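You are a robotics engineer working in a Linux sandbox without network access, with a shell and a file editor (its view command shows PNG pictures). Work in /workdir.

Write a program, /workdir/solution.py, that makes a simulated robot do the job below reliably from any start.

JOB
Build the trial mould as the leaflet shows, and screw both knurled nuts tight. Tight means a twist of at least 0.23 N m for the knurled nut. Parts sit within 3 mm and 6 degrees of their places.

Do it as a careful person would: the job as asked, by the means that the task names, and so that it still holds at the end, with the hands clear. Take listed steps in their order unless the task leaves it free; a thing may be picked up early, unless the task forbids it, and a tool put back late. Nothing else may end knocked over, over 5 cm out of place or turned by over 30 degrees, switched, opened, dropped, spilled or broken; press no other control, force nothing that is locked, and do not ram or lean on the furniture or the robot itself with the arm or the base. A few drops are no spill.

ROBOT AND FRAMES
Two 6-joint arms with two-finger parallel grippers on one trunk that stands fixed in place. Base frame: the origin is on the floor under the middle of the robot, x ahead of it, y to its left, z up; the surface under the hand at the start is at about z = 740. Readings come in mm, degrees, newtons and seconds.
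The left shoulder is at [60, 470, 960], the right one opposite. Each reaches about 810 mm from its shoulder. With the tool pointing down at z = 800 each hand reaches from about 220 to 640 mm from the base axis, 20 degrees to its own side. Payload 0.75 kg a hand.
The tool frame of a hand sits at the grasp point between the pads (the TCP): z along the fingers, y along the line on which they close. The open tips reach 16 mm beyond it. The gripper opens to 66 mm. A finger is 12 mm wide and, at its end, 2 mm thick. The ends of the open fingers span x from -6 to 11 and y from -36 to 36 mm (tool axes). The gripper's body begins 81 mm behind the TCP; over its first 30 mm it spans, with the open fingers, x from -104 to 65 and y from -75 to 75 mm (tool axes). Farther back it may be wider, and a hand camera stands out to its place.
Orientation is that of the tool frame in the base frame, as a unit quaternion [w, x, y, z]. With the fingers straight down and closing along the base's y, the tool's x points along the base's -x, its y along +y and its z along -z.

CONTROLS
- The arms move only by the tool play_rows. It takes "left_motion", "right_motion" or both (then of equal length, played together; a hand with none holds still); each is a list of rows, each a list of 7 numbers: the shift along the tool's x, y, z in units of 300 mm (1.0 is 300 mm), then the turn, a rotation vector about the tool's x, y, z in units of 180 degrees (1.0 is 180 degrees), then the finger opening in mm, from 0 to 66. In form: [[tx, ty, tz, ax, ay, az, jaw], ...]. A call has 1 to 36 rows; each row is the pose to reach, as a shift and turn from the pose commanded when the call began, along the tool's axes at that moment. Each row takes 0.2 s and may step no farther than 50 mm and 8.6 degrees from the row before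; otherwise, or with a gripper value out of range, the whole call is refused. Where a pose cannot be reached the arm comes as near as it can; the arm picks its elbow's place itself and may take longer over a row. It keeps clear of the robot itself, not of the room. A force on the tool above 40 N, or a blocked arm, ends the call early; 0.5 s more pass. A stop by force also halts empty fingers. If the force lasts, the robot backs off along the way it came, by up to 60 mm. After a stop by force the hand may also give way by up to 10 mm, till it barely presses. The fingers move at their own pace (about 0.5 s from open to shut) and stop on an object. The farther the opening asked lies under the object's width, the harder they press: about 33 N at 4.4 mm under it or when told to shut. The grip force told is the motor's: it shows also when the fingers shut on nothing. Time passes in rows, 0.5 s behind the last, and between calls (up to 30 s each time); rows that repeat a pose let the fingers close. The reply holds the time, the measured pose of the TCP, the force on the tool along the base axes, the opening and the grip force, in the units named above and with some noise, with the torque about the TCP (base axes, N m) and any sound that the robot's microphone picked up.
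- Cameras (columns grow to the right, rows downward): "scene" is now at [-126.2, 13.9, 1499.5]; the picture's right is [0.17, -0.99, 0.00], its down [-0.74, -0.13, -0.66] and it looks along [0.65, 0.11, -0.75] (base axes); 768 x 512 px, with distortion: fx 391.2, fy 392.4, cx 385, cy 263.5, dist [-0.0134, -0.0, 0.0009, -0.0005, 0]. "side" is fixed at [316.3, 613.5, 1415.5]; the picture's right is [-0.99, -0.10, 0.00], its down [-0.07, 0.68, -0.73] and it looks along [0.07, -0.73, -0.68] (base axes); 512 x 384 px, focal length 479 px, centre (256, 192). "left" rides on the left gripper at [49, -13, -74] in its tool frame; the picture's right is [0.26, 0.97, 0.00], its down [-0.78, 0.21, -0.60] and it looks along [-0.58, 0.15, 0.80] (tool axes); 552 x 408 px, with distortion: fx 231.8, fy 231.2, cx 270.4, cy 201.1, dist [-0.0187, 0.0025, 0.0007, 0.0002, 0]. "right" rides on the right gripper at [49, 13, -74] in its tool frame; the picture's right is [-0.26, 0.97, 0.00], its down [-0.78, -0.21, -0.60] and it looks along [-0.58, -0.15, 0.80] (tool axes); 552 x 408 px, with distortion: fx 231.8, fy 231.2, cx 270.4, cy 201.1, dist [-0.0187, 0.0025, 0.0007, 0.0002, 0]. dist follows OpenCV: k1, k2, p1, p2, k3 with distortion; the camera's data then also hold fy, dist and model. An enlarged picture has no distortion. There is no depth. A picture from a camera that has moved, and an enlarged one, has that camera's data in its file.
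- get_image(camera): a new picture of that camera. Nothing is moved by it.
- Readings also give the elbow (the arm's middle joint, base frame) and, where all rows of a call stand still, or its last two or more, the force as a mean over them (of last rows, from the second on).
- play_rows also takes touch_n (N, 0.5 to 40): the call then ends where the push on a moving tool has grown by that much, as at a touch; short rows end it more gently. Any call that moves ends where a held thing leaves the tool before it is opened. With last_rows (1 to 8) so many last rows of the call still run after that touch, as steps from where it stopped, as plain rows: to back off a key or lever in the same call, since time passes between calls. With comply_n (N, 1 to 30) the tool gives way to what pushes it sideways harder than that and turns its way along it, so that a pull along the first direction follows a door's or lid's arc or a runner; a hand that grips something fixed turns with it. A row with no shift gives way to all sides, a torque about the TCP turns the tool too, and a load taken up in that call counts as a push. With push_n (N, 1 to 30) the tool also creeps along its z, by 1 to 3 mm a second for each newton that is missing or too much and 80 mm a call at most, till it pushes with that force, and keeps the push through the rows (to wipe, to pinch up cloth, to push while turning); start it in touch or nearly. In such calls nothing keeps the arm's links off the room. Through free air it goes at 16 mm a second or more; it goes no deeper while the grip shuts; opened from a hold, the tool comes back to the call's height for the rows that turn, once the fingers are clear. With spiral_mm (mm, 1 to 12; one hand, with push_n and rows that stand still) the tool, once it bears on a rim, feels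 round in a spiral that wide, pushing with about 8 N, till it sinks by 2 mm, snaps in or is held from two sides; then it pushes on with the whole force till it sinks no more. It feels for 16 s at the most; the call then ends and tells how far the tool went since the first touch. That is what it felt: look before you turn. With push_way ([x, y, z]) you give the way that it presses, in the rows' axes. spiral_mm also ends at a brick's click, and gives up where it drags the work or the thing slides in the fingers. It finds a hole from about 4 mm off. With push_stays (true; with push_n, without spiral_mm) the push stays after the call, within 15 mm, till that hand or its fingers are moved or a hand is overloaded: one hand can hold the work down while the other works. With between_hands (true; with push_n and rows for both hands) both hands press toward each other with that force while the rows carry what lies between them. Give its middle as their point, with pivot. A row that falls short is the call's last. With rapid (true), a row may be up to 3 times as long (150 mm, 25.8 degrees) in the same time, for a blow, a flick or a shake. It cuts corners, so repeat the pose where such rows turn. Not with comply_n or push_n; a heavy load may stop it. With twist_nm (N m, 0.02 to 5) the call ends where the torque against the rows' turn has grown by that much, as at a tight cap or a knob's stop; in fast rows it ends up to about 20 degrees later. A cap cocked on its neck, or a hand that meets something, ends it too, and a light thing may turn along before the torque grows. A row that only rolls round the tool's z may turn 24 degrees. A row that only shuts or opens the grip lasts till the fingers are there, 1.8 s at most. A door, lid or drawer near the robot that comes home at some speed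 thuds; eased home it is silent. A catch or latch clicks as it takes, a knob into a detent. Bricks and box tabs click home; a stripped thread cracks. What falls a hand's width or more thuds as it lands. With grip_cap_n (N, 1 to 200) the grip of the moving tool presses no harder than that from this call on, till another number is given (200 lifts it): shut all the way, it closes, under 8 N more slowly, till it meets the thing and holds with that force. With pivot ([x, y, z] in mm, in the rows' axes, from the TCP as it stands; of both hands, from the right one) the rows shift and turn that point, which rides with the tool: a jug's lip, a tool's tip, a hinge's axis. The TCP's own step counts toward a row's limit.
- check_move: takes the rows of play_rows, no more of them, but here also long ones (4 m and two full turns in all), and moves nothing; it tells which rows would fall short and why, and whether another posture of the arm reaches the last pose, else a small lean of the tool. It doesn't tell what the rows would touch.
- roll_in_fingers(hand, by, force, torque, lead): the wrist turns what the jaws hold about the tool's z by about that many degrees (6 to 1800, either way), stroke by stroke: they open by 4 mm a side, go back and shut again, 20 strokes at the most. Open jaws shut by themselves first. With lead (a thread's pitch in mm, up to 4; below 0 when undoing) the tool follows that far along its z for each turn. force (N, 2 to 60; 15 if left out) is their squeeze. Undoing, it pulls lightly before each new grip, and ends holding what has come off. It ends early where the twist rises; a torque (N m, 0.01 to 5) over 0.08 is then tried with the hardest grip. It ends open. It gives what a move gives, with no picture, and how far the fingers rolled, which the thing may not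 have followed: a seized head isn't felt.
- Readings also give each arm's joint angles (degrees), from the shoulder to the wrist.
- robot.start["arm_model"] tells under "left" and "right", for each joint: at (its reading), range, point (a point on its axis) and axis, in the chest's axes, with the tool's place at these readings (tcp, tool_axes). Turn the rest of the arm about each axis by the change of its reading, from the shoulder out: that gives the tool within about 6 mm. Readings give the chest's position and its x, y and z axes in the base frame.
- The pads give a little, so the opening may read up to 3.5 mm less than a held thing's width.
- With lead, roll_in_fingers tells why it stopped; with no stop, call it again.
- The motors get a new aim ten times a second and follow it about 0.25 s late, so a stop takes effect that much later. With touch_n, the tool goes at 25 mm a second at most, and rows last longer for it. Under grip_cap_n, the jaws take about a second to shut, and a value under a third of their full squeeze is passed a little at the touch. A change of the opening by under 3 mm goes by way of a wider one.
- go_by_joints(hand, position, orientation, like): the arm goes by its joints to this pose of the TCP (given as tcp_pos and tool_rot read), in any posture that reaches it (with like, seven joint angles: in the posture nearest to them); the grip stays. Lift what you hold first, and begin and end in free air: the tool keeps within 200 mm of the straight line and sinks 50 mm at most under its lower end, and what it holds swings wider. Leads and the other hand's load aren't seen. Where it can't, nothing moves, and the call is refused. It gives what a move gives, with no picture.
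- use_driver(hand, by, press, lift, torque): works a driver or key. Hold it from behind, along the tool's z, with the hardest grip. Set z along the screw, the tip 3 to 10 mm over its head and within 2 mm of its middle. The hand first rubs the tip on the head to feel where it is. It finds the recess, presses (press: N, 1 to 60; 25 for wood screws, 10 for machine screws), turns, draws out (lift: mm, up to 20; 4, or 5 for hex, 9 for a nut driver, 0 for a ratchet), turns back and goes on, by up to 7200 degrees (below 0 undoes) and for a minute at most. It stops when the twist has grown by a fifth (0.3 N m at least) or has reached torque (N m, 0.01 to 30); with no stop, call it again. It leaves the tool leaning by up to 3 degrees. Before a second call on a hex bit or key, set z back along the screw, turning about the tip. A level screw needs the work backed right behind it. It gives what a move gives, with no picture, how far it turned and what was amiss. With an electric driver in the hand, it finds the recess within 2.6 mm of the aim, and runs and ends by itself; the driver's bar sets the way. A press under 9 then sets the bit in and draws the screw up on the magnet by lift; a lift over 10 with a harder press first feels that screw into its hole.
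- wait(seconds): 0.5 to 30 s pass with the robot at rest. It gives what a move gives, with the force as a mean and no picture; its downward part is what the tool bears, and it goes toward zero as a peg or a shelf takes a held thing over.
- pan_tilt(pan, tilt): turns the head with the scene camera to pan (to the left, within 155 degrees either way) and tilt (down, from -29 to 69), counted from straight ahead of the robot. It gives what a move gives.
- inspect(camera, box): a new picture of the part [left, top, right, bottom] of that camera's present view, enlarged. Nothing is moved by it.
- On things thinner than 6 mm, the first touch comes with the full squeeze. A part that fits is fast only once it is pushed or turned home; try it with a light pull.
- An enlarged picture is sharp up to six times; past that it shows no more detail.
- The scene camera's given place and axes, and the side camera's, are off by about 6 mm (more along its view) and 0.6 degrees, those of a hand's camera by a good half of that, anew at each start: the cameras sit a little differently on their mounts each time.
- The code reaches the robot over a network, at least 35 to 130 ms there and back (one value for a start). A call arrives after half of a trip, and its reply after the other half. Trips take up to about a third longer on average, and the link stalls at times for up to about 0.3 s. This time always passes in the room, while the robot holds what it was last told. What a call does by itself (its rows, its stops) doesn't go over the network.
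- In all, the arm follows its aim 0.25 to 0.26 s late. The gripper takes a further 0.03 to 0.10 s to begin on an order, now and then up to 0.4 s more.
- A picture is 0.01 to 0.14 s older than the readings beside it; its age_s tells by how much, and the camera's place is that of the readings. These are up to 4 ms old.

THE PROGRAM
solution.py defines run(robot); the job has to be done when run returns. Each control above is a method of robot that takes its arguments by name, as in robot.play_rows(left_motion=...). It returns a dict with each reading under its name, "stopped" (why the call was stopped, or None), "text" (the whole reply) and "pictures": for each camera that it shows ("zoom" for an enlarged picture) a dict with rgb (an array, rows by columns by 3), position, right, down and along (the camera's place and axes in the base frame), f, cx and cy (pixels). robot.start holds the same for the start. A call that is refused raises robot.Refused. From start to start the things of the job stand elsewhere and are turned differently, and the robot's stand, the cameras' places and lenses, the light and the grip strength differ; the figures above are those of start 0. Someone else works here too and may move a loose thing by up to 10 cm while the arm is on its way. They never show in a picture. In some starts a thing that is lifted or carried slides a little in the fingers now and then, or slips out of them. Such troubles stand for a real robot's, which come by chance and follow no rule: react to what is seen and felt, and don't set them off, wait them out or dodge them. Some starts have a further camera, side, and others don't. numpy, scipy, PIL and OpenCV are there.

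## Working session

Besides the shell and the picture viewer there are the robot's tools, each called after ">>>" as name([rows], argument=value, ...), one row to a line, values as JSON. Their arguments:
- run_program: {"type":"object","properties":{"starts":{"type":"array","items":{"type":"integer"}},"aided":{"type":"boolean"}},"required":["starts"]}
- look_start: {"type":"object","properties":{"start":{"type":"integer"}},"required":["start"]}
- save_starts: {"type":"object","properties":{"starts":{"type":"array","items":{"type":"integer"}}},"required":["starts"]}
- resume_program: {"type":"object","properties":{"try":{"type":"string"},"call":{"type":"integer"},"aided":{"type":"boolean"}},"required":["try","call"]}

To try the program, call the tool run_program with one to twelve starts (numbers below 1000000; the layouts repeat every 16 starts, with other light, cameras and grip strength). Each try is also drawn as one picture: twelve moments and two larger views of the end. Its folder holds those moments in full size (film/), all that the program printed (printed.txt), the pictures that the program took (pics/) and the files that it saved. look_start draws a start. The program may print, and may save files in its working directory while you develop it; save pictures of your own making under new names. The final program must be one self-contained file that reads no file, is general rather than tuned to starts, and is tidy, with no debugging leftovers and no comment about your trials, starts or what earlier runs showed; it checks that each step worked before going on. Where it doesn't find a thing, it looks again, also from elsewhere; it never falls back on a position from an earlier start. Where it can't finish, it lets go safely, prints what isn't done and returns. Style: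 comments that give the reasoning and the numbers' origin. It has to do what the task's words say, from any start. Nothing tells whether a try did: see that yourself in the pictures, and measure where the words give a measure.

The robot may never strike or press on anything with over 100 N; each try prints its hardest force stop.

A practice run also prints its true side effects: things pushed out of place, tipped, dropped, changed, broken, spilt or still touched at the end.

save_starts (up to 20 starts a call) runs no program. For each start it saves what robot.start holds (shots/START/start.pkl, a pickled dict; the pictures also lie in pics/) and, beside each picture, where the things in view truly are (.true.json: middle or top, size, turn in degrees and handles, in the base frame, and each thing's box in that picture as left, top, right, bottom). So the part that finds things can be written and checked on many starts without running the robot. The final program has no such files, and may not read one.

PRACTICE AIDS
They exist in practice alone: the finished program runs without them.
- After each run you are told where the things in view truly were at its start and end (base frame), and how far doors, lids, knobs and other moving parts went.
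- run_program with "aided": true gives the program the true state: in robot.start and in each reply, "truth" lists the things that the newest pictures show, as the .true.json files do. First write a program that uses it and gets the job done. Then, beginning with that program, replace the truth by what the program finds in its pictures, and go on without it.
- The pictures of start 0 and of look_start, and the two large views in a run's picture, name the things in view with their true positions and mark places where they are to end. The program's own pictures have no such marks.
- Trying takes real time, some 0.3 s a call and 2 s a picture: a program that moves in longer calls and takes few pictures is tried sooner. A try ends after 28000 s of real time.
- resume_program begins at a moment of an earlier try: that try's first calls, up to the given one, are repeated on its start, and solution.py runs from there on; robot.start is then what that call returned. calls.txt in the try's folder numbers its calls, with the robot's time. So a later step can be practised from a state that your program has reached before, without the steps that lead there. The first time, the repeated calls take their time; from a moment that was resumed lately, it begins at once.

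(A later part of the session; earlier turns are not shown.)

```bash
cd /workdir; ls runs/002_start0 runs/002_start0/*/; head -c 5000 runs/002_start0/printed.txt; cat runs/002_start0/calls.txt | head
```

```text
runs/002_start0:
calls.txt
film
film.png
leaf.png
leaf0.png
leaf1.png
leaf2.png
leaf3.png
leaf4.png
leaf5.png
part0.png
part1.png
part2.png
part3.png
part4.png
part5.png
part6.png
part7.png
pics
printed.txt
solution.py

runs/002_start0/film/:
00_0s.png
01_0s.png
02_0s.png
03_5s.png
04_5s.png
05_5s.png
06_5s.png
07_5s.png
08_5s.png
09_9s.png
10_9s.png
11_9s.png

runs/002_start0/pics/:
000_left.json
000_left.png
000_right.json
000_right.png
000_scene.json
000_scene.png
000_side.json
000_side.png
004_scene.json
004_scene.png
005_zoom.json
005_zoom.png
006_zoom.json
006_zoom.png
007_zoom.json
007_zoom.png
008_zoom.json
008_zoom.png
009_zoom.json
009_zoom.png
010_zoom.json
010_zoom.png
011_zoom.json
011_zoom.png
012_zoom.json
012_zoom.png
013_zoom.json
013_zoom.png
014_zoom.json
014_zoom.png
015_zoom.json
015_zoom.png
016_zoom.json
016_zoom.png
017_zoom.json
017_zoom.png
018_zoom.json
018_zoom.png
019_zoom.json
019_zoom.png
time: 1.9
left_tcp_pos: [301.4, 479.3, 1046.1]
left_tool_rot: [-0.009, 0.0, 1.0, 0.001]
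left_ft_force: [3.9, 0.0, 2.6]
left_wrist_torque: [0.05, 0.08, 0.1]
left_gripper_width: 65.9
left_gripper_force: 0.1
left_joint angles: [-2.1, -21.5, 0.0, 114.4, -0.1, 88.2, -2.1]
left_elbow: [6.4, 469.5, 1260.6]
right_tcp_pos: [386.8, -222.8, 987.4]
right_tool_rot: [-0.009, -0.002, 1.0, -0.007]
right_ft_force: [-1.3, -0.8, -1.0]
right_wrist_torque: [0.03, -0.04, 0.0]
right_gripper_width: 65.9
right_gripper_force: 0.1
right_joint angles: [37.1, 11.7, 0.0, 88.8, 0.0, 80.9, 36.9]
right_elbow: [157.4, -395.6, 1241.3]
chest position: [0.1, 0.0, 960.0]
chest axes: [[1.0, 0.0001, 0.0], [-0.0001, 1.0, 0.0], [0.0, 0.0, 1.0]]
head pan, tilt: [9.8, 48.7]
time: 3.4
left_tcp_pos: [300.3, 479.3, 1045.8]
left_tool_rot: [-0.009, 0.001, 1.0, 0.0]
left_ft_force: [4.6, -0.6, 1.2]
left_wrist_torque: [0.06, 0.05, 0.06]
left_gripper_width: 65.9
left_gripper_force: 0.0
left_joint angles: [-2.2, -21.7, 0.0, 114.6, -0.1, 88.1, -2.3]
left_elbow: [7.5, 469.0, 1262.9]
right_tcp_pos: [301.2, -478.0, 1046.6]
right_tool_rot: [-0.007, -0.001, 1.0, -0.001]
right_ft_force: [4.5, 1.7, 2.4]
right_wrist_torque: [-0.03, -0.07, -0.07]
right_gripper_width: 65.9
right_gripper_force: 0.0
right_joint angles: [-1.9, -21.6, 0.0, 114.4, -0.1, 88.1, -2.0]
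right_elbow: [3.8, -467.0, 1261.6]
chest position: [0.1, 0.0, 960.0]
chest axes: [[1.0, -0.0001, 0.0], [0.0001, 1.0, 0.0], [0.0, 0.0, 1.0]]
head pan, tilt: [9.8, 48.7]
time: 4.5
left_tcp_pos: [300.2, 479.4, 1045.7]
left_tool_rot: [-0.009, 0.001, 1.0, 0.0]
left_ft_force: [3.4, -0.9, 1.2]
left_wrist_torque: [0.01, 0.01, 0.06]
left_gripper_width: 65.9
left_gripper_force: 0.1
left_joint angles: [-2.2, -21.7, 0.0, 114.6, -0.1, 88.1, -2.3]
left_elbow: [7.5, 469.0, 1262.9]
right_tcp_pos: [300.7, -478.5, 1046.3]
right_tool_rot: [-0.008, -0.003, 1.0, 0.0]
right_ft_force: [3.4, 1.0, 0.9]
right_wrist_torque: [0.03, -0.04, -0.11]
right_gripper_width: 65.9
right_gripper_force: 0.0
right_joint angles: [-2.0, -21.7, 0.0, 114.5, -0.1, 88.1, -2.3]
right_elbow: [3.8, -467.0, 1261.6]
chest position: [0.1, 0.0, 960.0]
chest axes: [[1.0, 0.0, 0.0], [0.0, 1.0, 0.0], [0.0, 0.0, 1.0]]
head pan, tilt: [0.1, 44.9]
dict_keys(['stopped', 'text', 'time', 'left_tcp_pos', 'left_tool_rot', 'left_ft_force', 'left_wrist_torque', 'left_gripper_width', 'left_gripper_force', 'left_joint angles', 'left_elbow', 'right_tcp_pos', 'right_tool_rot', 'right_ft_force', 'right_wrist_torque', 'right_gripper_width', 'right_gripper_force', 'right_joint angles', 'right_elbow', 'chest position', 'chest axes', 'head pan, tilt', 'truth', 'pictures'])
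taken
leaf {'position': array([-1.215e+02,  1.000e-01,  1.505e+03]), 'right': array([ 8.e-04, -1.e+00,  0.e+00]), 'down': array([-7.062e-01, -6.000e-04, -7.080e-01]), 'along': array([ 7.080e-01,  6.000e-04, -7.062e-01]), 'f': 1248.0, 'cx': 396.4, 'cy': 375.7, 'age_s': 0.016, 'rgb': (512, 768, 3)}
3.19 times; it has an f, cx and cy of its own
leaf0 {'position': array([-1.215e+02,  1.000e-01,  1.505e+03]), 'right': array([ 8.e-04, -1.e+00,  0.e+00]), 'down': array([-7.062e-01, -6.000e-04, -7.080e-01]), 'along': array([ 7.080e-01,  6.000e-04, -7.062e-01]), 'f': 3331.5, 'cx': 750.7, 'cy': 770.4, 'age_s': 0.037, 'rgb': (512, 768, 3)}
8.52 times; it has an f, cx and cy of its own
leaf1 {'position': array([-1.215e+02,  1.000e-01,  1.505e+03]), 'right': array([ 8.e-04, -1.e+00,  0.e+00]), 'down': array([-7.062e-01, -6.000e-04, -7.080e-01]), 'along': array([ 7.080e-01,  6.000e-04, -7.062e-01]), 'f': 3334.6, 'cx': 417.7, 'cy': 770.5, 'age_s': 0.034, 'rgb': (512, 768, 3)}
8.52 times; it has an f, cx and cy of its own
leaf2 {'position': array([-1.215e+02,  1.000e-01,  1.505e+03]), 'right': array([ 8.e-04, -1.e+00,  0.e+00]), 'down': array([-7.062e-01, -6.000e-04, -7.080e-01]), 'along': array([ 7.080e-01,  6.000e-04, -7.062e-01]), 'f': 3331.5, 'cx': 85.3, 'cy': 770.4, 'age_s': 0.025, 'rgb': (512, 768, 3)}
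8.52 times; it has an f, cx and cy of its own
leaf3 {'position': array([-1.215e+02,  1.000e-01,  1.505e+03]), 'right': array([ 8.e-04, -1.e+00,  0.e+00]), 'down': array([-7.062e-01, -6.000e-04, -7.080e-01]), 'along': array([ 7.080e-01,  6.000e-04, -7.062e-01]), 'f': 3334.6, 'cx': 742.1, 'cy': 404.9, 'age_s': 0.013, 'rgb': (512, 768, 3)}
8.52 times; it has an f, cx and cy of its own
leaf4 {'position': array([-1.215e+02,  1.000e-01,  1.505e+03]), 'right': array([ 8.e-04, -1.e+00,  0.e+00]), 'down': array([-7.062e-01, -6.000e-04, -7.080e-01]), 'along': array([ 7.080e-01,  6.000e-04, -7.062e-01]), 'f': 3337.8, 'cx': 418.1, 'cy': 404.9, 'age_s': 0.014, 'rgb': (512, 768, 3)}
8.53 times; it has an f, cx and cy of its own
leaf5 {'position': array([-1.215e+02,  1.000e-01,  1.505e+03]), 'right': array([ 8.e-04, -1.e+00,  0.e+00]), 'down': array([-7.062e-01, -6.000e-04, -7.080e-01]), 'along': array([ 7.080e-01,  6.000e-04, -7.062e-01]), 'f': 3334.6, 'cx': 93.9, 'cy': 404.9, 'age_s': 0.039, 'rgb': (512, 768, 3)}
8.52 times; it has an f, cx and 1 1.9 s go_by_joints
2 3.4 s go_by_joints
3 4.5 s pan_tilt
4 4.6 s get_image
5 4.7 s inspect
6 5.0 s inspect
7 5.3 s inspect
8 5.6 s inspect
9 5.9 s inspect
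10 6.2 s inspect
```

View /workdir/runs/002_start0/leaf.png

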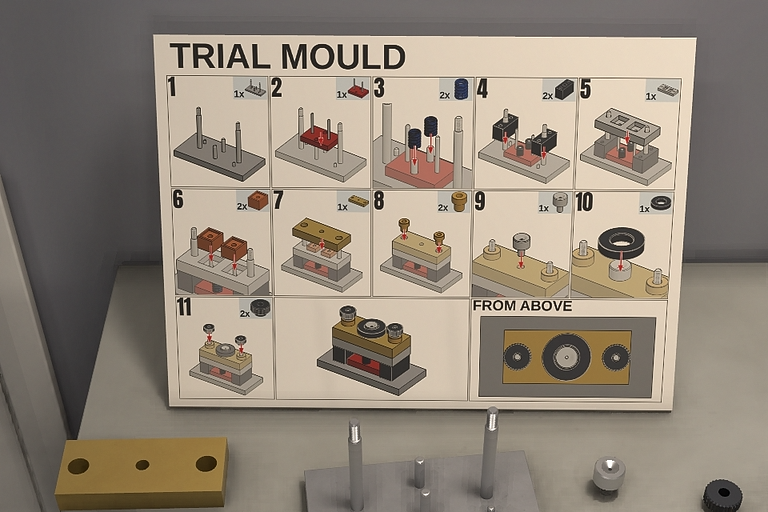

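```bash
cd /workdir/runs/002_start0; python3 -c "
from PIL import Image; import numpy as np
L=lambda n: np.array(Image.open(n+'.png'))
Image.fromarray(np.vstack([np.hstack([L('leaf0'),L('leaf2')]),np.hstack([L('leaf3'),L('leaf5')])])).save('/tmp/a.png')
Image.fromarray(np.vstack([np.hstack([L('part0'),L('part1')]),np.hstack([L('part2'),L('part6')])])).save('/tmp/b.png')
"
```

```text
(no output)
```

View /tmp/a.png

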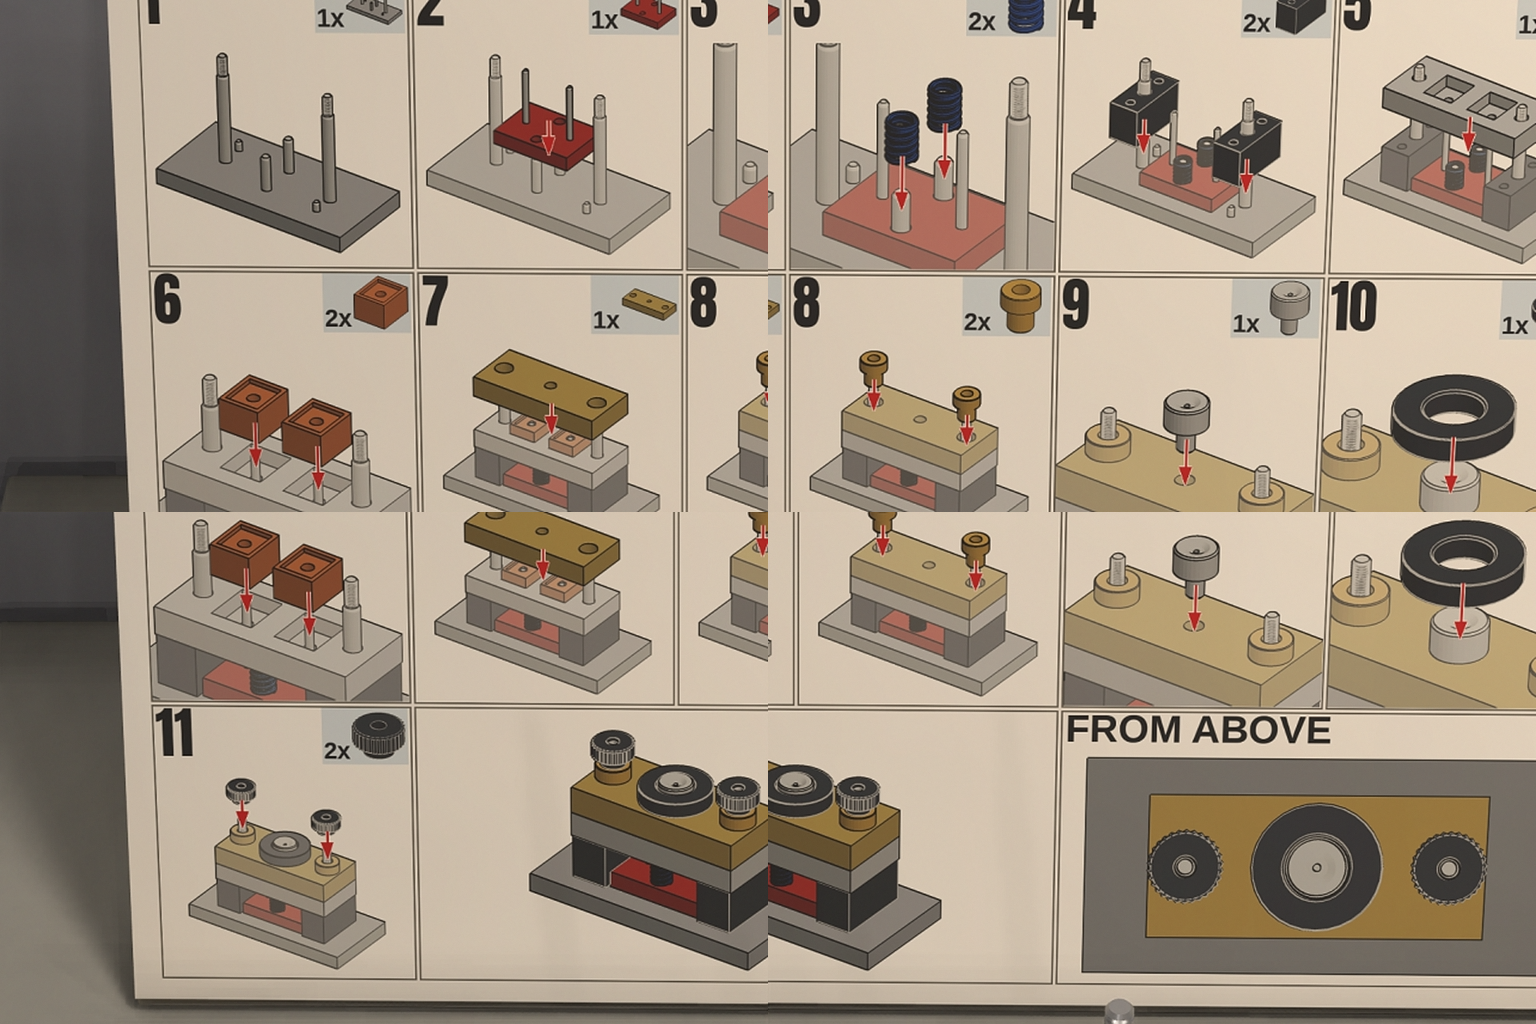

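View /tmp/b.png

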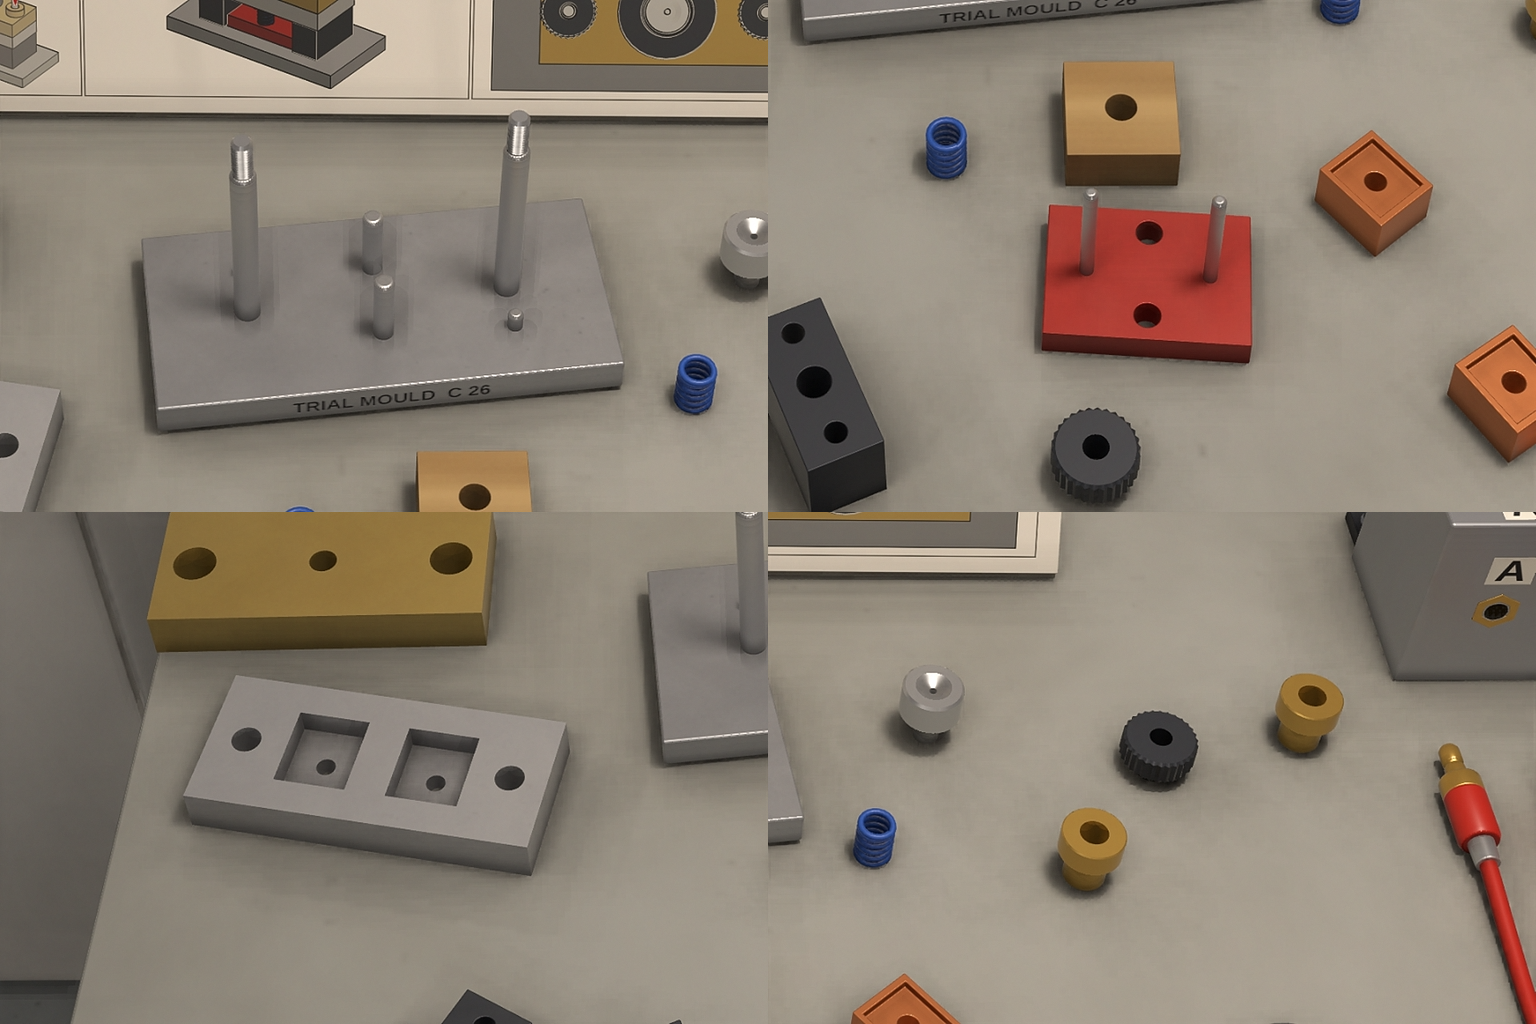

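```bash
cd /workdir; cat > dev/exp_base.py <<'E'
import numpy as np, pickle, time
from scipy.spatial.transform import Rotation as Rot
from PIL import Image
np.set_printoptions(precision=2,suppress=True,linewidth=200)
def proj(p,X):
    d=np.array(X)-p['position']; z=d@p['along']
    return np.array([p['cx']+p['f']*(d@p['right'])/z, p['cy']+p['f']*(d@p['down'])/z])
def q2R(q): return Rot.from_quat([q[1],q[2],q[3],q[0]]).as_matrix()
def R2q(R):
    q=Rot.from_matrix(R).as_quat(); return [float(q[3]),float(q[0]),float(q[1]),float(q[2])]
DOWN=np.diag([-1.,1,-1])
def Rz(a): return Rot.from_euler('z',a,degrees=True).as_matrix()
def Ry(a): return Rot.from_euler('y',a,degrees=True).as_matrix()
def Rx(a): return Rot.from_euler('x',a,degrees=True).as_matrix()
LOG=[]
class A:
    def __init__(s,robot,h): s.r=robot; s.h=h; s.jaw=66; s.last=robot.start
    def joints(s,p,R,**k):
        s.last=s.r.go_by_joints(hand=s.h,position=[float(x) for x in p],orientation=R2q(R),**k); s.p=np.array(p,float); s.R=R.copy(); return s.last
    def rows(s,poses,**k):
        rows=[list(s.R.T@(np.array(p)-s.p)/300)+list(Rot.from_matrix(s.R.T@R).as_rotvec()/np.pi)+[s.jaw] for p,R in poses]
        s.last=s.r.play_rows(**{s.h+'_motion':[[float(x) for x in r] for r in rows]},**k)
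        s.p=np.array(poses[-1][0],float); s.R=poses[-1][1]; return s.last
    def move(s,p,R=None,step=30,hold=0,**k):
        R=s.R if R is None else R; p=np.array(p,float)
        rv=Rot.from_matrix(s.R.T@R).as_rotvec()
        n=int(max(1,np.ceil(np.linalg.norm(p-s.p)/step),np.ceil(np.degrees(np.linalg.norm(rv))/8)))
        return s.rows([(s.p+(p-s.p)*i/n,s.R@Rot.from_rotvec(rv*i/n).as_matrix()) for i in range(1,n+1)]+[(p,R)]*hold,**k)
    def pos(s): return np.array(s.last[s.h+'_tcp_pos'])
    def rot(s): return q2R(s.last[s.h+'_tool_rot'])
    def err(s): return np.r_[s.pos()-s.p, np.degrees(Rot.from_matrix(s.rot()@s.R.T).as_rotvec())]
def strip(r): return {k:v for k,v in r.items() if k not in('pictures',)}
E
cat dev/exp_base.py > solution.py; cat >> solution.py <<'E'
def run(robot):
    L=A(robot,'left'); R=A(robot,'right')
    t0=time.time()
    R.joints([300,-480,1050],DOWN)
    L.joints([300,100,1000],DOWN)
    robot.pan_tilt(pan=0,tilt=45)
    p=robot.get_image(camera='scene')['pictures']['scene']
    def zoom(X,w,name,cam='scene',p=p):
        u,v=proj(p,X)
        r=robot.inspect(camera=cam,box=[int(u-w/2),int(v-w/3),int(u+w/2),int(v+w/3)])
        Image.fromarray(r['pictures']['zoom']['rgb']).save(name+'.png'); return r
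    # gripper seen square on
    tilt=Ry(-45)
    for i,yaw in enumerate([0,90,180,-90]):
        try:
            L.joints([330,60,1080],tilt@Rz(yaw)@DOWN)
        except robot.Refused as e:
            print('ref',e); continue
        print(L.last['left_joint angles'], L.err())
        zoom(L.pos()-L.rot()[:,2]*70,270,'grip%d'%i)
    print('t',time.time()-t0)
    L.joints([450,20,920],DOWN)
    print(L.last['text'])
    r=robot.get_image(camera='left'); print(r.keys())
    r=robot.inspect(camera='left',box=[170,100,370,260]); print(r.keys(), r['pictures']['zoom']['rgb'].shape,r['text'])
    r=robot.inspect(camera='left',box=[170,100,270,200]); print(r.keys(), r['pictures']['zoom']['rgb'].shape,r['text'])
    print('t',time.time()-t0)
    for ax in range(3):
        for d in [0.5]*8+[-0.5]*12+[0.5]*4:
            v=np.zeros(3); v[ax]=d
            r=L.move(L.p+v)
            print(ax,L.p,L.pos(),L.err(),r['left_ft_force'],r['time'],list(r.get('pictures',{})))
    print('t',time.time()-t0)
    for i in range(4):
        r=robot.wait(seconds=1); print(r['left_tcp_pos'],r['left_ft_force'])
E
```

```text
(no output)
```

>>> run_program(starts=[0])

```text
start 0: the program crashed; ended at 15 s after 13 calls; force stops 0; side effects: none; picture: runs/003_start0/film.png
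truly, at the start (base frame, mm): mould base plate middle [492.0, -22.0, 796.0], turned -83.0 degrees; ejector plate middle [336.0, -62.0, 770.0], turned -94.0 degrees; core plate middle [432.0, 164.0, 749.0], turned -100.0 degrees; cavity plate middle [526.0, 196.0, 750.0], turned 91.0 degrees; riser block middle [296.0, 122.0, 756.0], turned -120.0 degrees; return spring middle [455.0, -141.0, 750.0], turned -136.0 degrees; copper insert middle [291.0, -178.0, 750.0], turned -56.0 degrees; guide bush middle [511.0, -315.0, 753.0], turned -64.0 degrees; riser block middle [285.0, 49.0, 756.0], turned 113.0 degrees; return spring middle [388.0, 7.0, 750.0], turned -142.0 degrees; copper insert middle [368.0, -142.0, 750.0], turned -51.0 degrees; guide bush middle [445.0, -219.0, 753.0], turned 61.0 degrees; sprue bush middle [513.0, -168.0, 755.0], turned -57.0 degrees; locating ring middle [348.0, -275.0, 745.0], turned -61.0 degrees; knurled nut middle [269.0, -41.0, 748.0], turned 1.0 degrees; knurled nut middle [498.0, -255.0, 748.0], turned 140.0 degrees
truly, at the end (base frame, mm): mould base plate middle [492.0, -22.0, 796.0], turned -83.0 degrees; ejector plate middle [336.0, -62.0, 770.0], turned -94.0 degrees; core plate middle [432.0, 164.0, 749.0], turned -100.0 degrees; cavity plate middle [526.0, 196.0, 750.0], turned 91.0 degrees; riser block middle [296.0, 122.0, 756.0], turned -120.0 degrees; return spring middle [455.0, -141.0, 750.0], turned -136.0 degrees; copper insert middle [291.0, -178.0, 750.0], turned -56.0 degrees; guide bush middle [511.0, -315.0, 753.0], turned -64.0 degrees; riser block middle [285.0, 49.0, 756.0], turned 113.0 degrees; return spring middle [388.0, 7.0, 750.0], turned -142.0 degrees; copper insert middle [368.0, -142.0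, 750.0], turned -51.0 degrees; guide bush middle [445.0, -219.0, 753.0], turned 61.0 degrees; sprue bush middle [513.0, -168.0, 755.0], turned -57.0 degrees; locating ring middle [348.0, -275.0, 745.0], turned -61.0 degrees; knurled nut middle [269.0, -41.0, 748.0], turned 1.0 degrees; knurled nut middle [498.0, -255.0, 748.0], turned 140.0 degrees
[72.4, 15.7, 0.0, 79.6, -43.5, 76.0, 79.3] [  0.4    0.2  -19.2    2.44   1.31   0.39]
[72.4, 15.4, 0.0, 79.6, -43.8, 75.5, 169.1] [  0.8   -1.   -16.1    2.13   1.05  -0.26]
[72.4, 15.4, 0.0, 79.5, -44.0, 75.8, -100.1] [  0.9    0.   -15.     1.68   0.8    0.45]
[72.4, 15.3, 0.0, 79.5, -43.9, 75.7, -10.9] [  0.7   -0.5  -15.     1.99   0.98  -0.14]
t 10.180889368057251
Traceback (most recent call last):
  File "solution.py", line 54, in run
    L.joints([450,20,920],DOWN)
    ~~~~~~~~^^^^^^^^^^^^^^^^^^^
  File "solution.py", line 19, in joints
    s.last=s.r.go_by_joints(hand=s.h,position=[float(x) for x in p],orientation=R2q(R),**k); s.p=np.array(p,float); s.R=R.copy(); return s.last
           ~~~~~~~~~~~~~~~~^^^^^^^^^^^^^^^^^^^^^^^^^^^^^^^^^^^^^^^^^^^^^^^^^^^^^^^^^^^^^^^^
Refused: it found no way there; nothing moved
```

```bash
cd /workdir; cat runs/003_start0/printed.txt | cut -c1-200 | grep -v '^right_\|^chest'
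```

```text
[72.4, 15.7, 0.0, 79.6, -43.5, 76.0, 79.3] [  0.4    0.2  -19.2    2.44   1.31   0.39]
[72.4, 15.4, 0.0, 79.6, -43.8, 75.5, 169.1] [  0.8   -1.   -16.1    2.13   1.05  -0.26]
[72.4, 15.4, 0.0, 79.5, -44.0, 75.8, -100.1] [  0.9    0.   -15.     1.68   0.8    0.45]
[72.4, 15.3, 0.0, 79.5, -43.9, 75.7, -10.9] [  0.7   -0.5  -15.     1.99   0.98  -0.14]
t 10.180889368057251
Traceback (most recent call last):
  File "solution.py", line 54, in run
    L.joints([450,20,920],DOWN)
    ~~~~~~~~^^^^^^^^^^^^^^^^^^^
  File "solution.py", line 19, in joints
    s.last=s.r.go_by_joints(hand=s.h,position=[float(x) for x in p],orientation=R2q(R),**k); s.p=np.array(p,float); s.R=R.copy(); return s.last
           ~~~~~~~~~~~~~~~~^^^^^^^^^^^^^^^^^^^^^^^^^^^^^^^^^^^^^^^^^^^^^^^^^^^^^^^^^^^^^^^^
Refused: it found no way there; nothing moved
```

```bash
cd /workdir; cat > dev/mont.py <<'E'
import sys, numpy as np, cv2
def mont(files,cols,out,scale=1.0,labels=True):
    ims=[cv2.imread(f) if isinstance(f,str) else f for f in files]
    h=max(i.shape[0] for i in ims); w=max(i.shape[1] for i in ims)
    rows=(len(ims)+cols-1)//cols
    M=np.zeros((rows*h,cols*w,3),np.uint8)
    for k,i in enumerate(ims):
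        M[(k//cols)*h:(k//cols)*h+i.shape[0],(k%cols)*w:(k%cols)*w+i.shape[1]]=i
        if labels and isinstance(files[k],str): cv2.putText(M,files[k].split('/')[-1][:-4],((k%cols)*w+4,(k//cols)*h+int(16/scale)),0,0.5/scale,(0,255,255),max(1,int(1/scale)))
    if scale!=1: M=cv2.resize(M,None,fx=scale,fy=scale,interpolation=cv2.INTER_AREA)
    cv2.imwrite(out,M)
if __name__=='__main__':
    mont(sys.argv[3:],int(sys.argv[1]),'/tmp/a.png',float(sys.argv[2]))
E
python3 - <<'E'
import cv2,numpy as np,sys
sys.path.insert(0,'/workdir/dev')
from mont import mont
ims=[cv2.imread(f'/workdir/runs/003_start0/grip{i}.png') for i in range(4)]
ims=[(255*(i/255.)**0.55).astype(np.uint8) for i in ims]
mont(ims,2,'/tmp/a.png')
E
```

```text
(no output)
```

View /tmp/a.png

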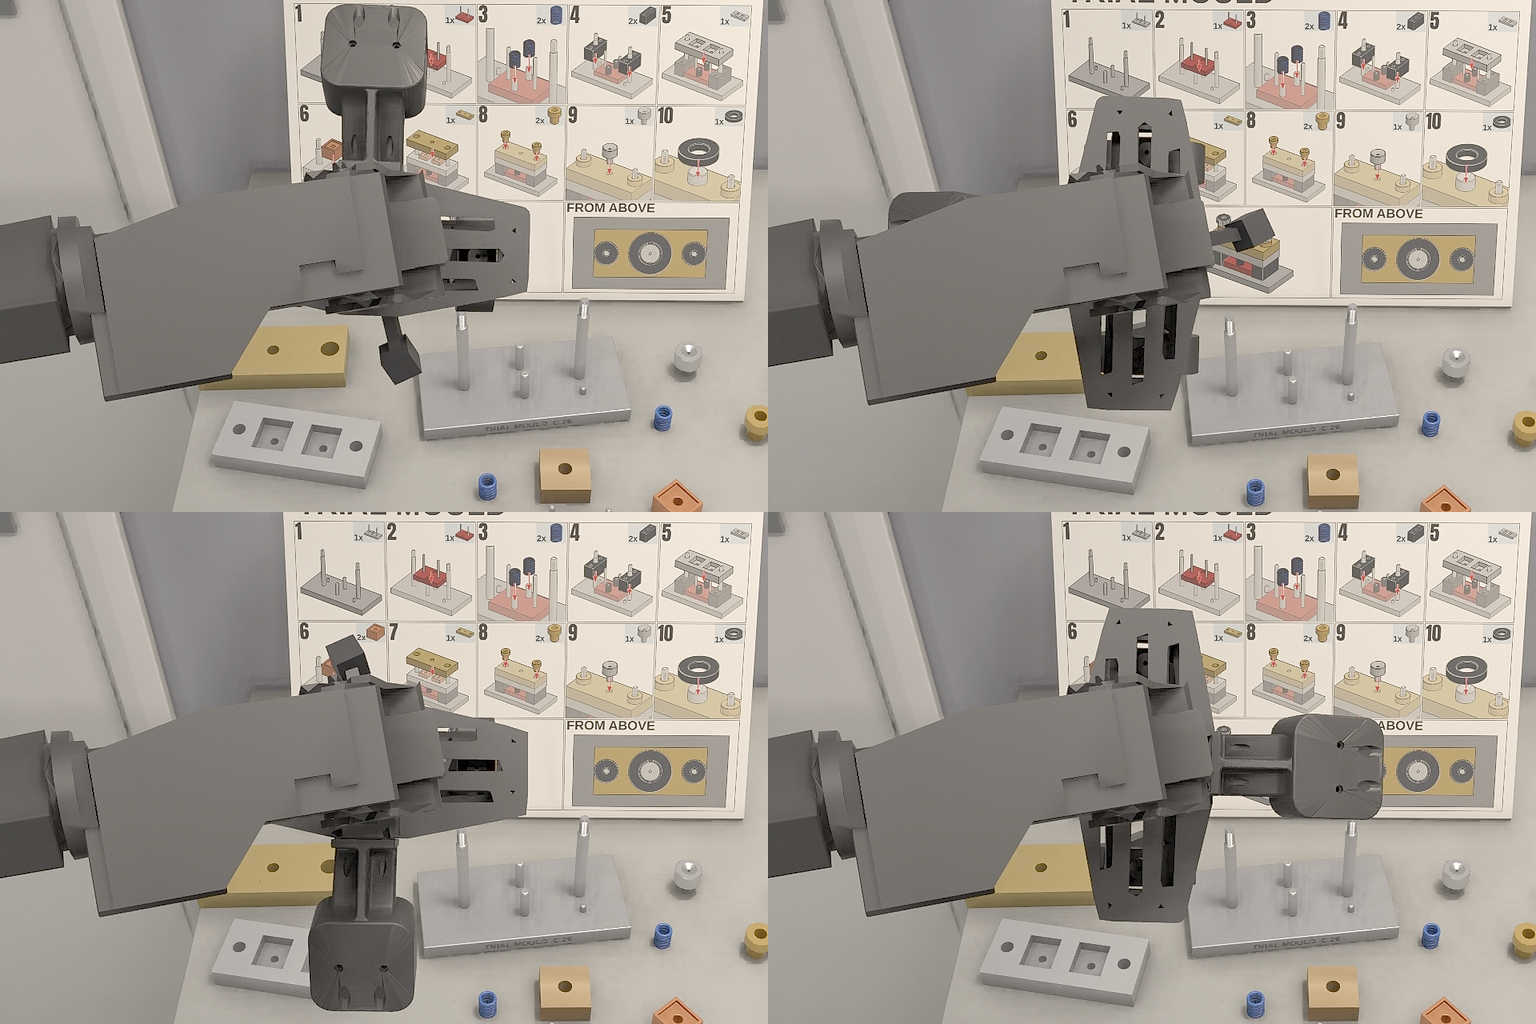

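```bash
cd /workdir; cat dev/exp_base.py > solution.py; cat >> solution.py <<'E'
def run(robot):
    L=A(robot,'left'); R=A(robot,'right')
    t0=time.time()
    R.joints([300,-480,1050],DOWN)
    L.joints([300,100,1000],DOWN)
    robot.pan_tilt(pan=0,tilt=45)
    p=robot.get_image(camera='scene')['pictures']['scene']
    def zoom(X,w,name,cam='scene',p=p):
        u,v=proj(p,X)
        r=robot.inspect(camera=cam,box=[int(u-w/2),int(v-w/3),int(u+w/2),int(v+w/3)])
        Image.fromarray(r['pictures']['zoom']['rgb']).save(name+'.png'); return r
    tilt=Ry(45)
    for i,(yaw,jaw) in enumerate([(0,66),(-90,66),(-180,26)]):
        L.jaw=jaw
        L.move([330,30,950],tilt@Rz(yaw)@DOWN,hold=3)
        print(L.last['left_joint angles'], L.err())
        zoom(L.pos()-L.rot()[:,2]*60,200,'grip%d'%i)
    print('t',time.time()-t0)
    L.jaw=66
    L.move([330,30,1000],Rz(-90)@DOWN)
    L.move([450,20,920],DOWN)
    print(L.last['text'])
    r=robot.get_image(camera='left'); print(r.keys())
    r=robot.inspect(camera='left',box=[170,100,370,260]); print(r.keys(), r['pictures']['zoom']['rgb'].shape,r['text'])
    r=robot.inspect(camera='left',box=[170,100,270,200]); print(r.keys(), r['pictures']['zoom']['rgb'].shape,r['text'])
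    print('t',time.time()-t0)
    for ax in range(3):
        for d in [1]*6+[-1]*12+[1]*6:
            v=np.zeros(3); v[ax]=d
            r=L.move(L.p+v)
            print(ax,L.p,L.pos(),L.err(),r['left_ft_force'],r['time'],list(r.get('pictures',{})))
    print('t',time.time()-t0)
    for i in range(4):
        r=robot.wait(seconds=1); print(r['left_tcp_pos'],r['left_ft_force'])
E
```

```text
(no output)
```

>>> run_program(starts=[0], aided=true)

```text
start 0: the program ran to its end; ended at 82 s after 91 calls; force stops 0; side effects: none; picture: runs/004_start0/film.png
truly, at the start (base frame, mm): mould base plate middle [492.0, -22.0, 796.0], turned -83.0 degrees; ejector plate middle [336.0, -62.0, 770.0], turned -94.0 degrees; core plate middle [432.0, 164.0, 749.0], turned -100.0 degrees; cavity plate middle [526.0, 196.0, 750.0], turned 91.0 degrees; riser block middle [296.0, 122.0, 756.0], turned -120.0 degrees; return spring middle [455.0, -141.0, 750.0], turned -136.0 degrees; copper insert middle [291.0, -178.0, 750.0], turned -56.0 degrees; guide bush middle [511.0, -315.0, 753.0], turned -64.0 degrees; riser block middle [285.0, 49.0, 756.0], turned 113.0 degrees; return spring middle [388.0, 7.0, 750.0], turned -142.0 degrees; copper insert middle [368.0, -142.0, 750.0], turned -51.0 degrees; guide bush middle [445.0, -219.0, 753.0], turned 61.0 degrees; sprue bush middle [513.0, -168.0, 755.0], turned -57.0 degrees; locating ring middle [348.0, -275.0, 745.0], turned -61.0 degrees; knurled nut middle [269.0, -41.0, 748.0], turned 1.0 degrees; knurled nut middle [498.0, -255.0, 748.0], turned 140.0 degrees
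truly, at the end (base frame, mm): mould base plate middle [492.0, -22.0, 796.0], turned -83.0 degrees; ejector plate middle [336.0, -62.0, 770.0], turned -94.0 degrees; core plate middle [432.0, 164.0, 749.0], turned -100.0 degrees; cavity plate middle [526.0, 196.0, 750.0], turned 91.0 degrees; riser block middle [296.0, 122.0, 756.0], turned -120.0 degrees; return spring middle [455.0, -141.0, 750.0], turned -136.0 degrees; copper insert middle [291.0, -178.0, 750.0], turned -56.0 degrees; guide bush middle [511.0, -315.0, 753.0], turned -64.0 degrees; riser block middle [285.0, 49.0, 756.0], turned 113.0 degrees; return spring middle [388.0, 7.0, 750.0], turned -142.0 degrees; copper insert middle [368.0, -142.0, 750.0], turned -51.0 degrees; guide bush middle [445.0, -219.0, 753.0], turned 61.0 degrees; sprue bush middle [513.0, -168.0, 755.0], turned -57.0 degrees; locating ring middle [348.0, -275.0, 745.0], turned -61.0 degrees; knurled nut middle [269.0, -41.0, 748.0], turned 1.0 degrees; knurled nut middle [498.0, -255.0, 748.0], turned 140.0 degrees
20. 923.] [443.9  31.6 909.3] [ -6.1   11.6  -13.7    1.83  -2.18  -0.23] [6.2, -9.1, -0.8] 59.9 []
2 [450.  20. 924.] [444.1  31.6 916.8] [-5.9  11.6  -7.2   1.49 -2.41 -0.11] [-3.3, 5.0, -2.6] 60.7 []
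2 [450.  20. 925.] [444.2  31.6 917.1] [-5.8  11.6  -7.9   1.49 -2.41 -0.11] [2.1, -2.3, -0.3] 61.5 []
2 [450.  20. 926.] [444.6  30.8 925.1] [-5.4  10.8  -0.9   1.03 -2.75 -0.11] [-7.0, 9.0, -2.1] 62.2 []
2 [450.  20. 925.] [445.4  29.9 925.3] [-4.6   9.9   0.3   0.69 -2.98 -0.11] [3.0, -2.6, 1.5] 63.0 []
2 [450.  20. 924.] [445.4  29.9 925.2] [-4.6   9.9   1.2   0.69 -2.98 -0.11] [2.6, -2.7, 2.0] 63.7 []
2 [450.  20. 923.] [445.6  29.7 925.1] [-4.4   9.7   2.1   0.69 -3.09 -0.11] [2.3, -3.2, 1.1] 64.5 []
2 [450.  20. 922.] [445.1  30.4 918. ] [-4.9  10.4  -4.    1.15 -2.64 -0.23] [5.7, -7.0, 1.8] 65.2 []
2 [450.  20. 921.] [444.9  30.7 913. ] [-5.1  10.7  -8.    1.26 -2.52 -0.23] [8.0, -9.4, 1.0] 66.0 []
2 [450.  20. 920.] [445.1  30.6 912.7] [-4.9  10.6  -7.3   1.26 -2.64 -0.23] [7.0, -8.3, 0.3] 66.7 []
2 [450.  20. 919.] [444.5  31.2 907.7] [ -5.5   11.2  -11.3    1.6   -2.29  -0.23] [3.6, -4.6, -2.6] 67.7 []
2 [450.  20. 918.] [444.3  31.2 905.9] [ -5.7   11.2  -12.1    1.72  -2.18  -0.23] [10.0, -11.3, 0.0] 68.4 []
2 [450.  20. 917.] [444.2  31.4 904.6] [ -5.8   11.4  -12.4    1.6   -2.29  -0.23] [9.2, -11.7, 0.4] 69.2 []
2 [450.  20. 916.] [444.5  31.1 904.6] [ -5.5   11.1  -11.4    1.49  -2.41  -0.23] [9.6, -9.5, 0.2] 69.9 []
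2 [450.  20. 915.] [444.5  31.1 904.7] [ -5.5   11.1  -10.3    1.49  -2.41  -0.23] [7.9, -9.7, 0.8] 70.7 []
2 [450.  20. 914.] [445.   30.7 904.7] [-5.   10.7  -9.3   1.37 -2.52 -0.23] [8.1, -10.5, 1.0] 71.4 []
2 [450.  20. 915.] [444.4  31.6 901.9] [ -5.6   11.6  -13.1    1.72  -2.18  -0.23] [10.1, -12.5, -0.1] 72.2 []
2 [450.  20. 916.] [444.4  31.7 902.1] [ -5.6   11.7  -13.9    1.72  -2.18  -0.23] [4.9, -7.1, -1.2] 73.0 []
2 [450.  20. 917.] [443.4  32.5 902.4] [ -6.6   12.5  -14.6    1.95  -1.95  -0.23] [0.9, -1.0, -2.5] 73.7 []
2 [450.  20. 918.] [443.5  32.5 902.7] [ -6.5   12.5  -15.3    1.83  -1.95  -0.23] [0.8, -1.4, -2.9] 74.5 []
2 [450.  20. 919.] [443.6  32.3 906.7] [ -6.4   12.3  -12.3    1.83  -2.06  -0.23] [-2.0, 1.5, -3.1] 75.2 []
2 [450.  20. 920.] [443.5  32.5 906.9] [ -6.5   12.5  -13.1    1.83  -2.06  -0.23] [-0.3, 0.1, -2.7] 76.0 []
t 45.374576568603516
[443.8, 32.5, 907.6] [0.8, -0.3, -2.3]
[443.9, 32.4, 908.1] [0.1, 0.1, -2.3]
[443.8, 32.3, 908.4] [1.1, -0.9, -1.9]
[443.7, 32.5, 908.9] [-1.8, 2.0, -3.2]
```

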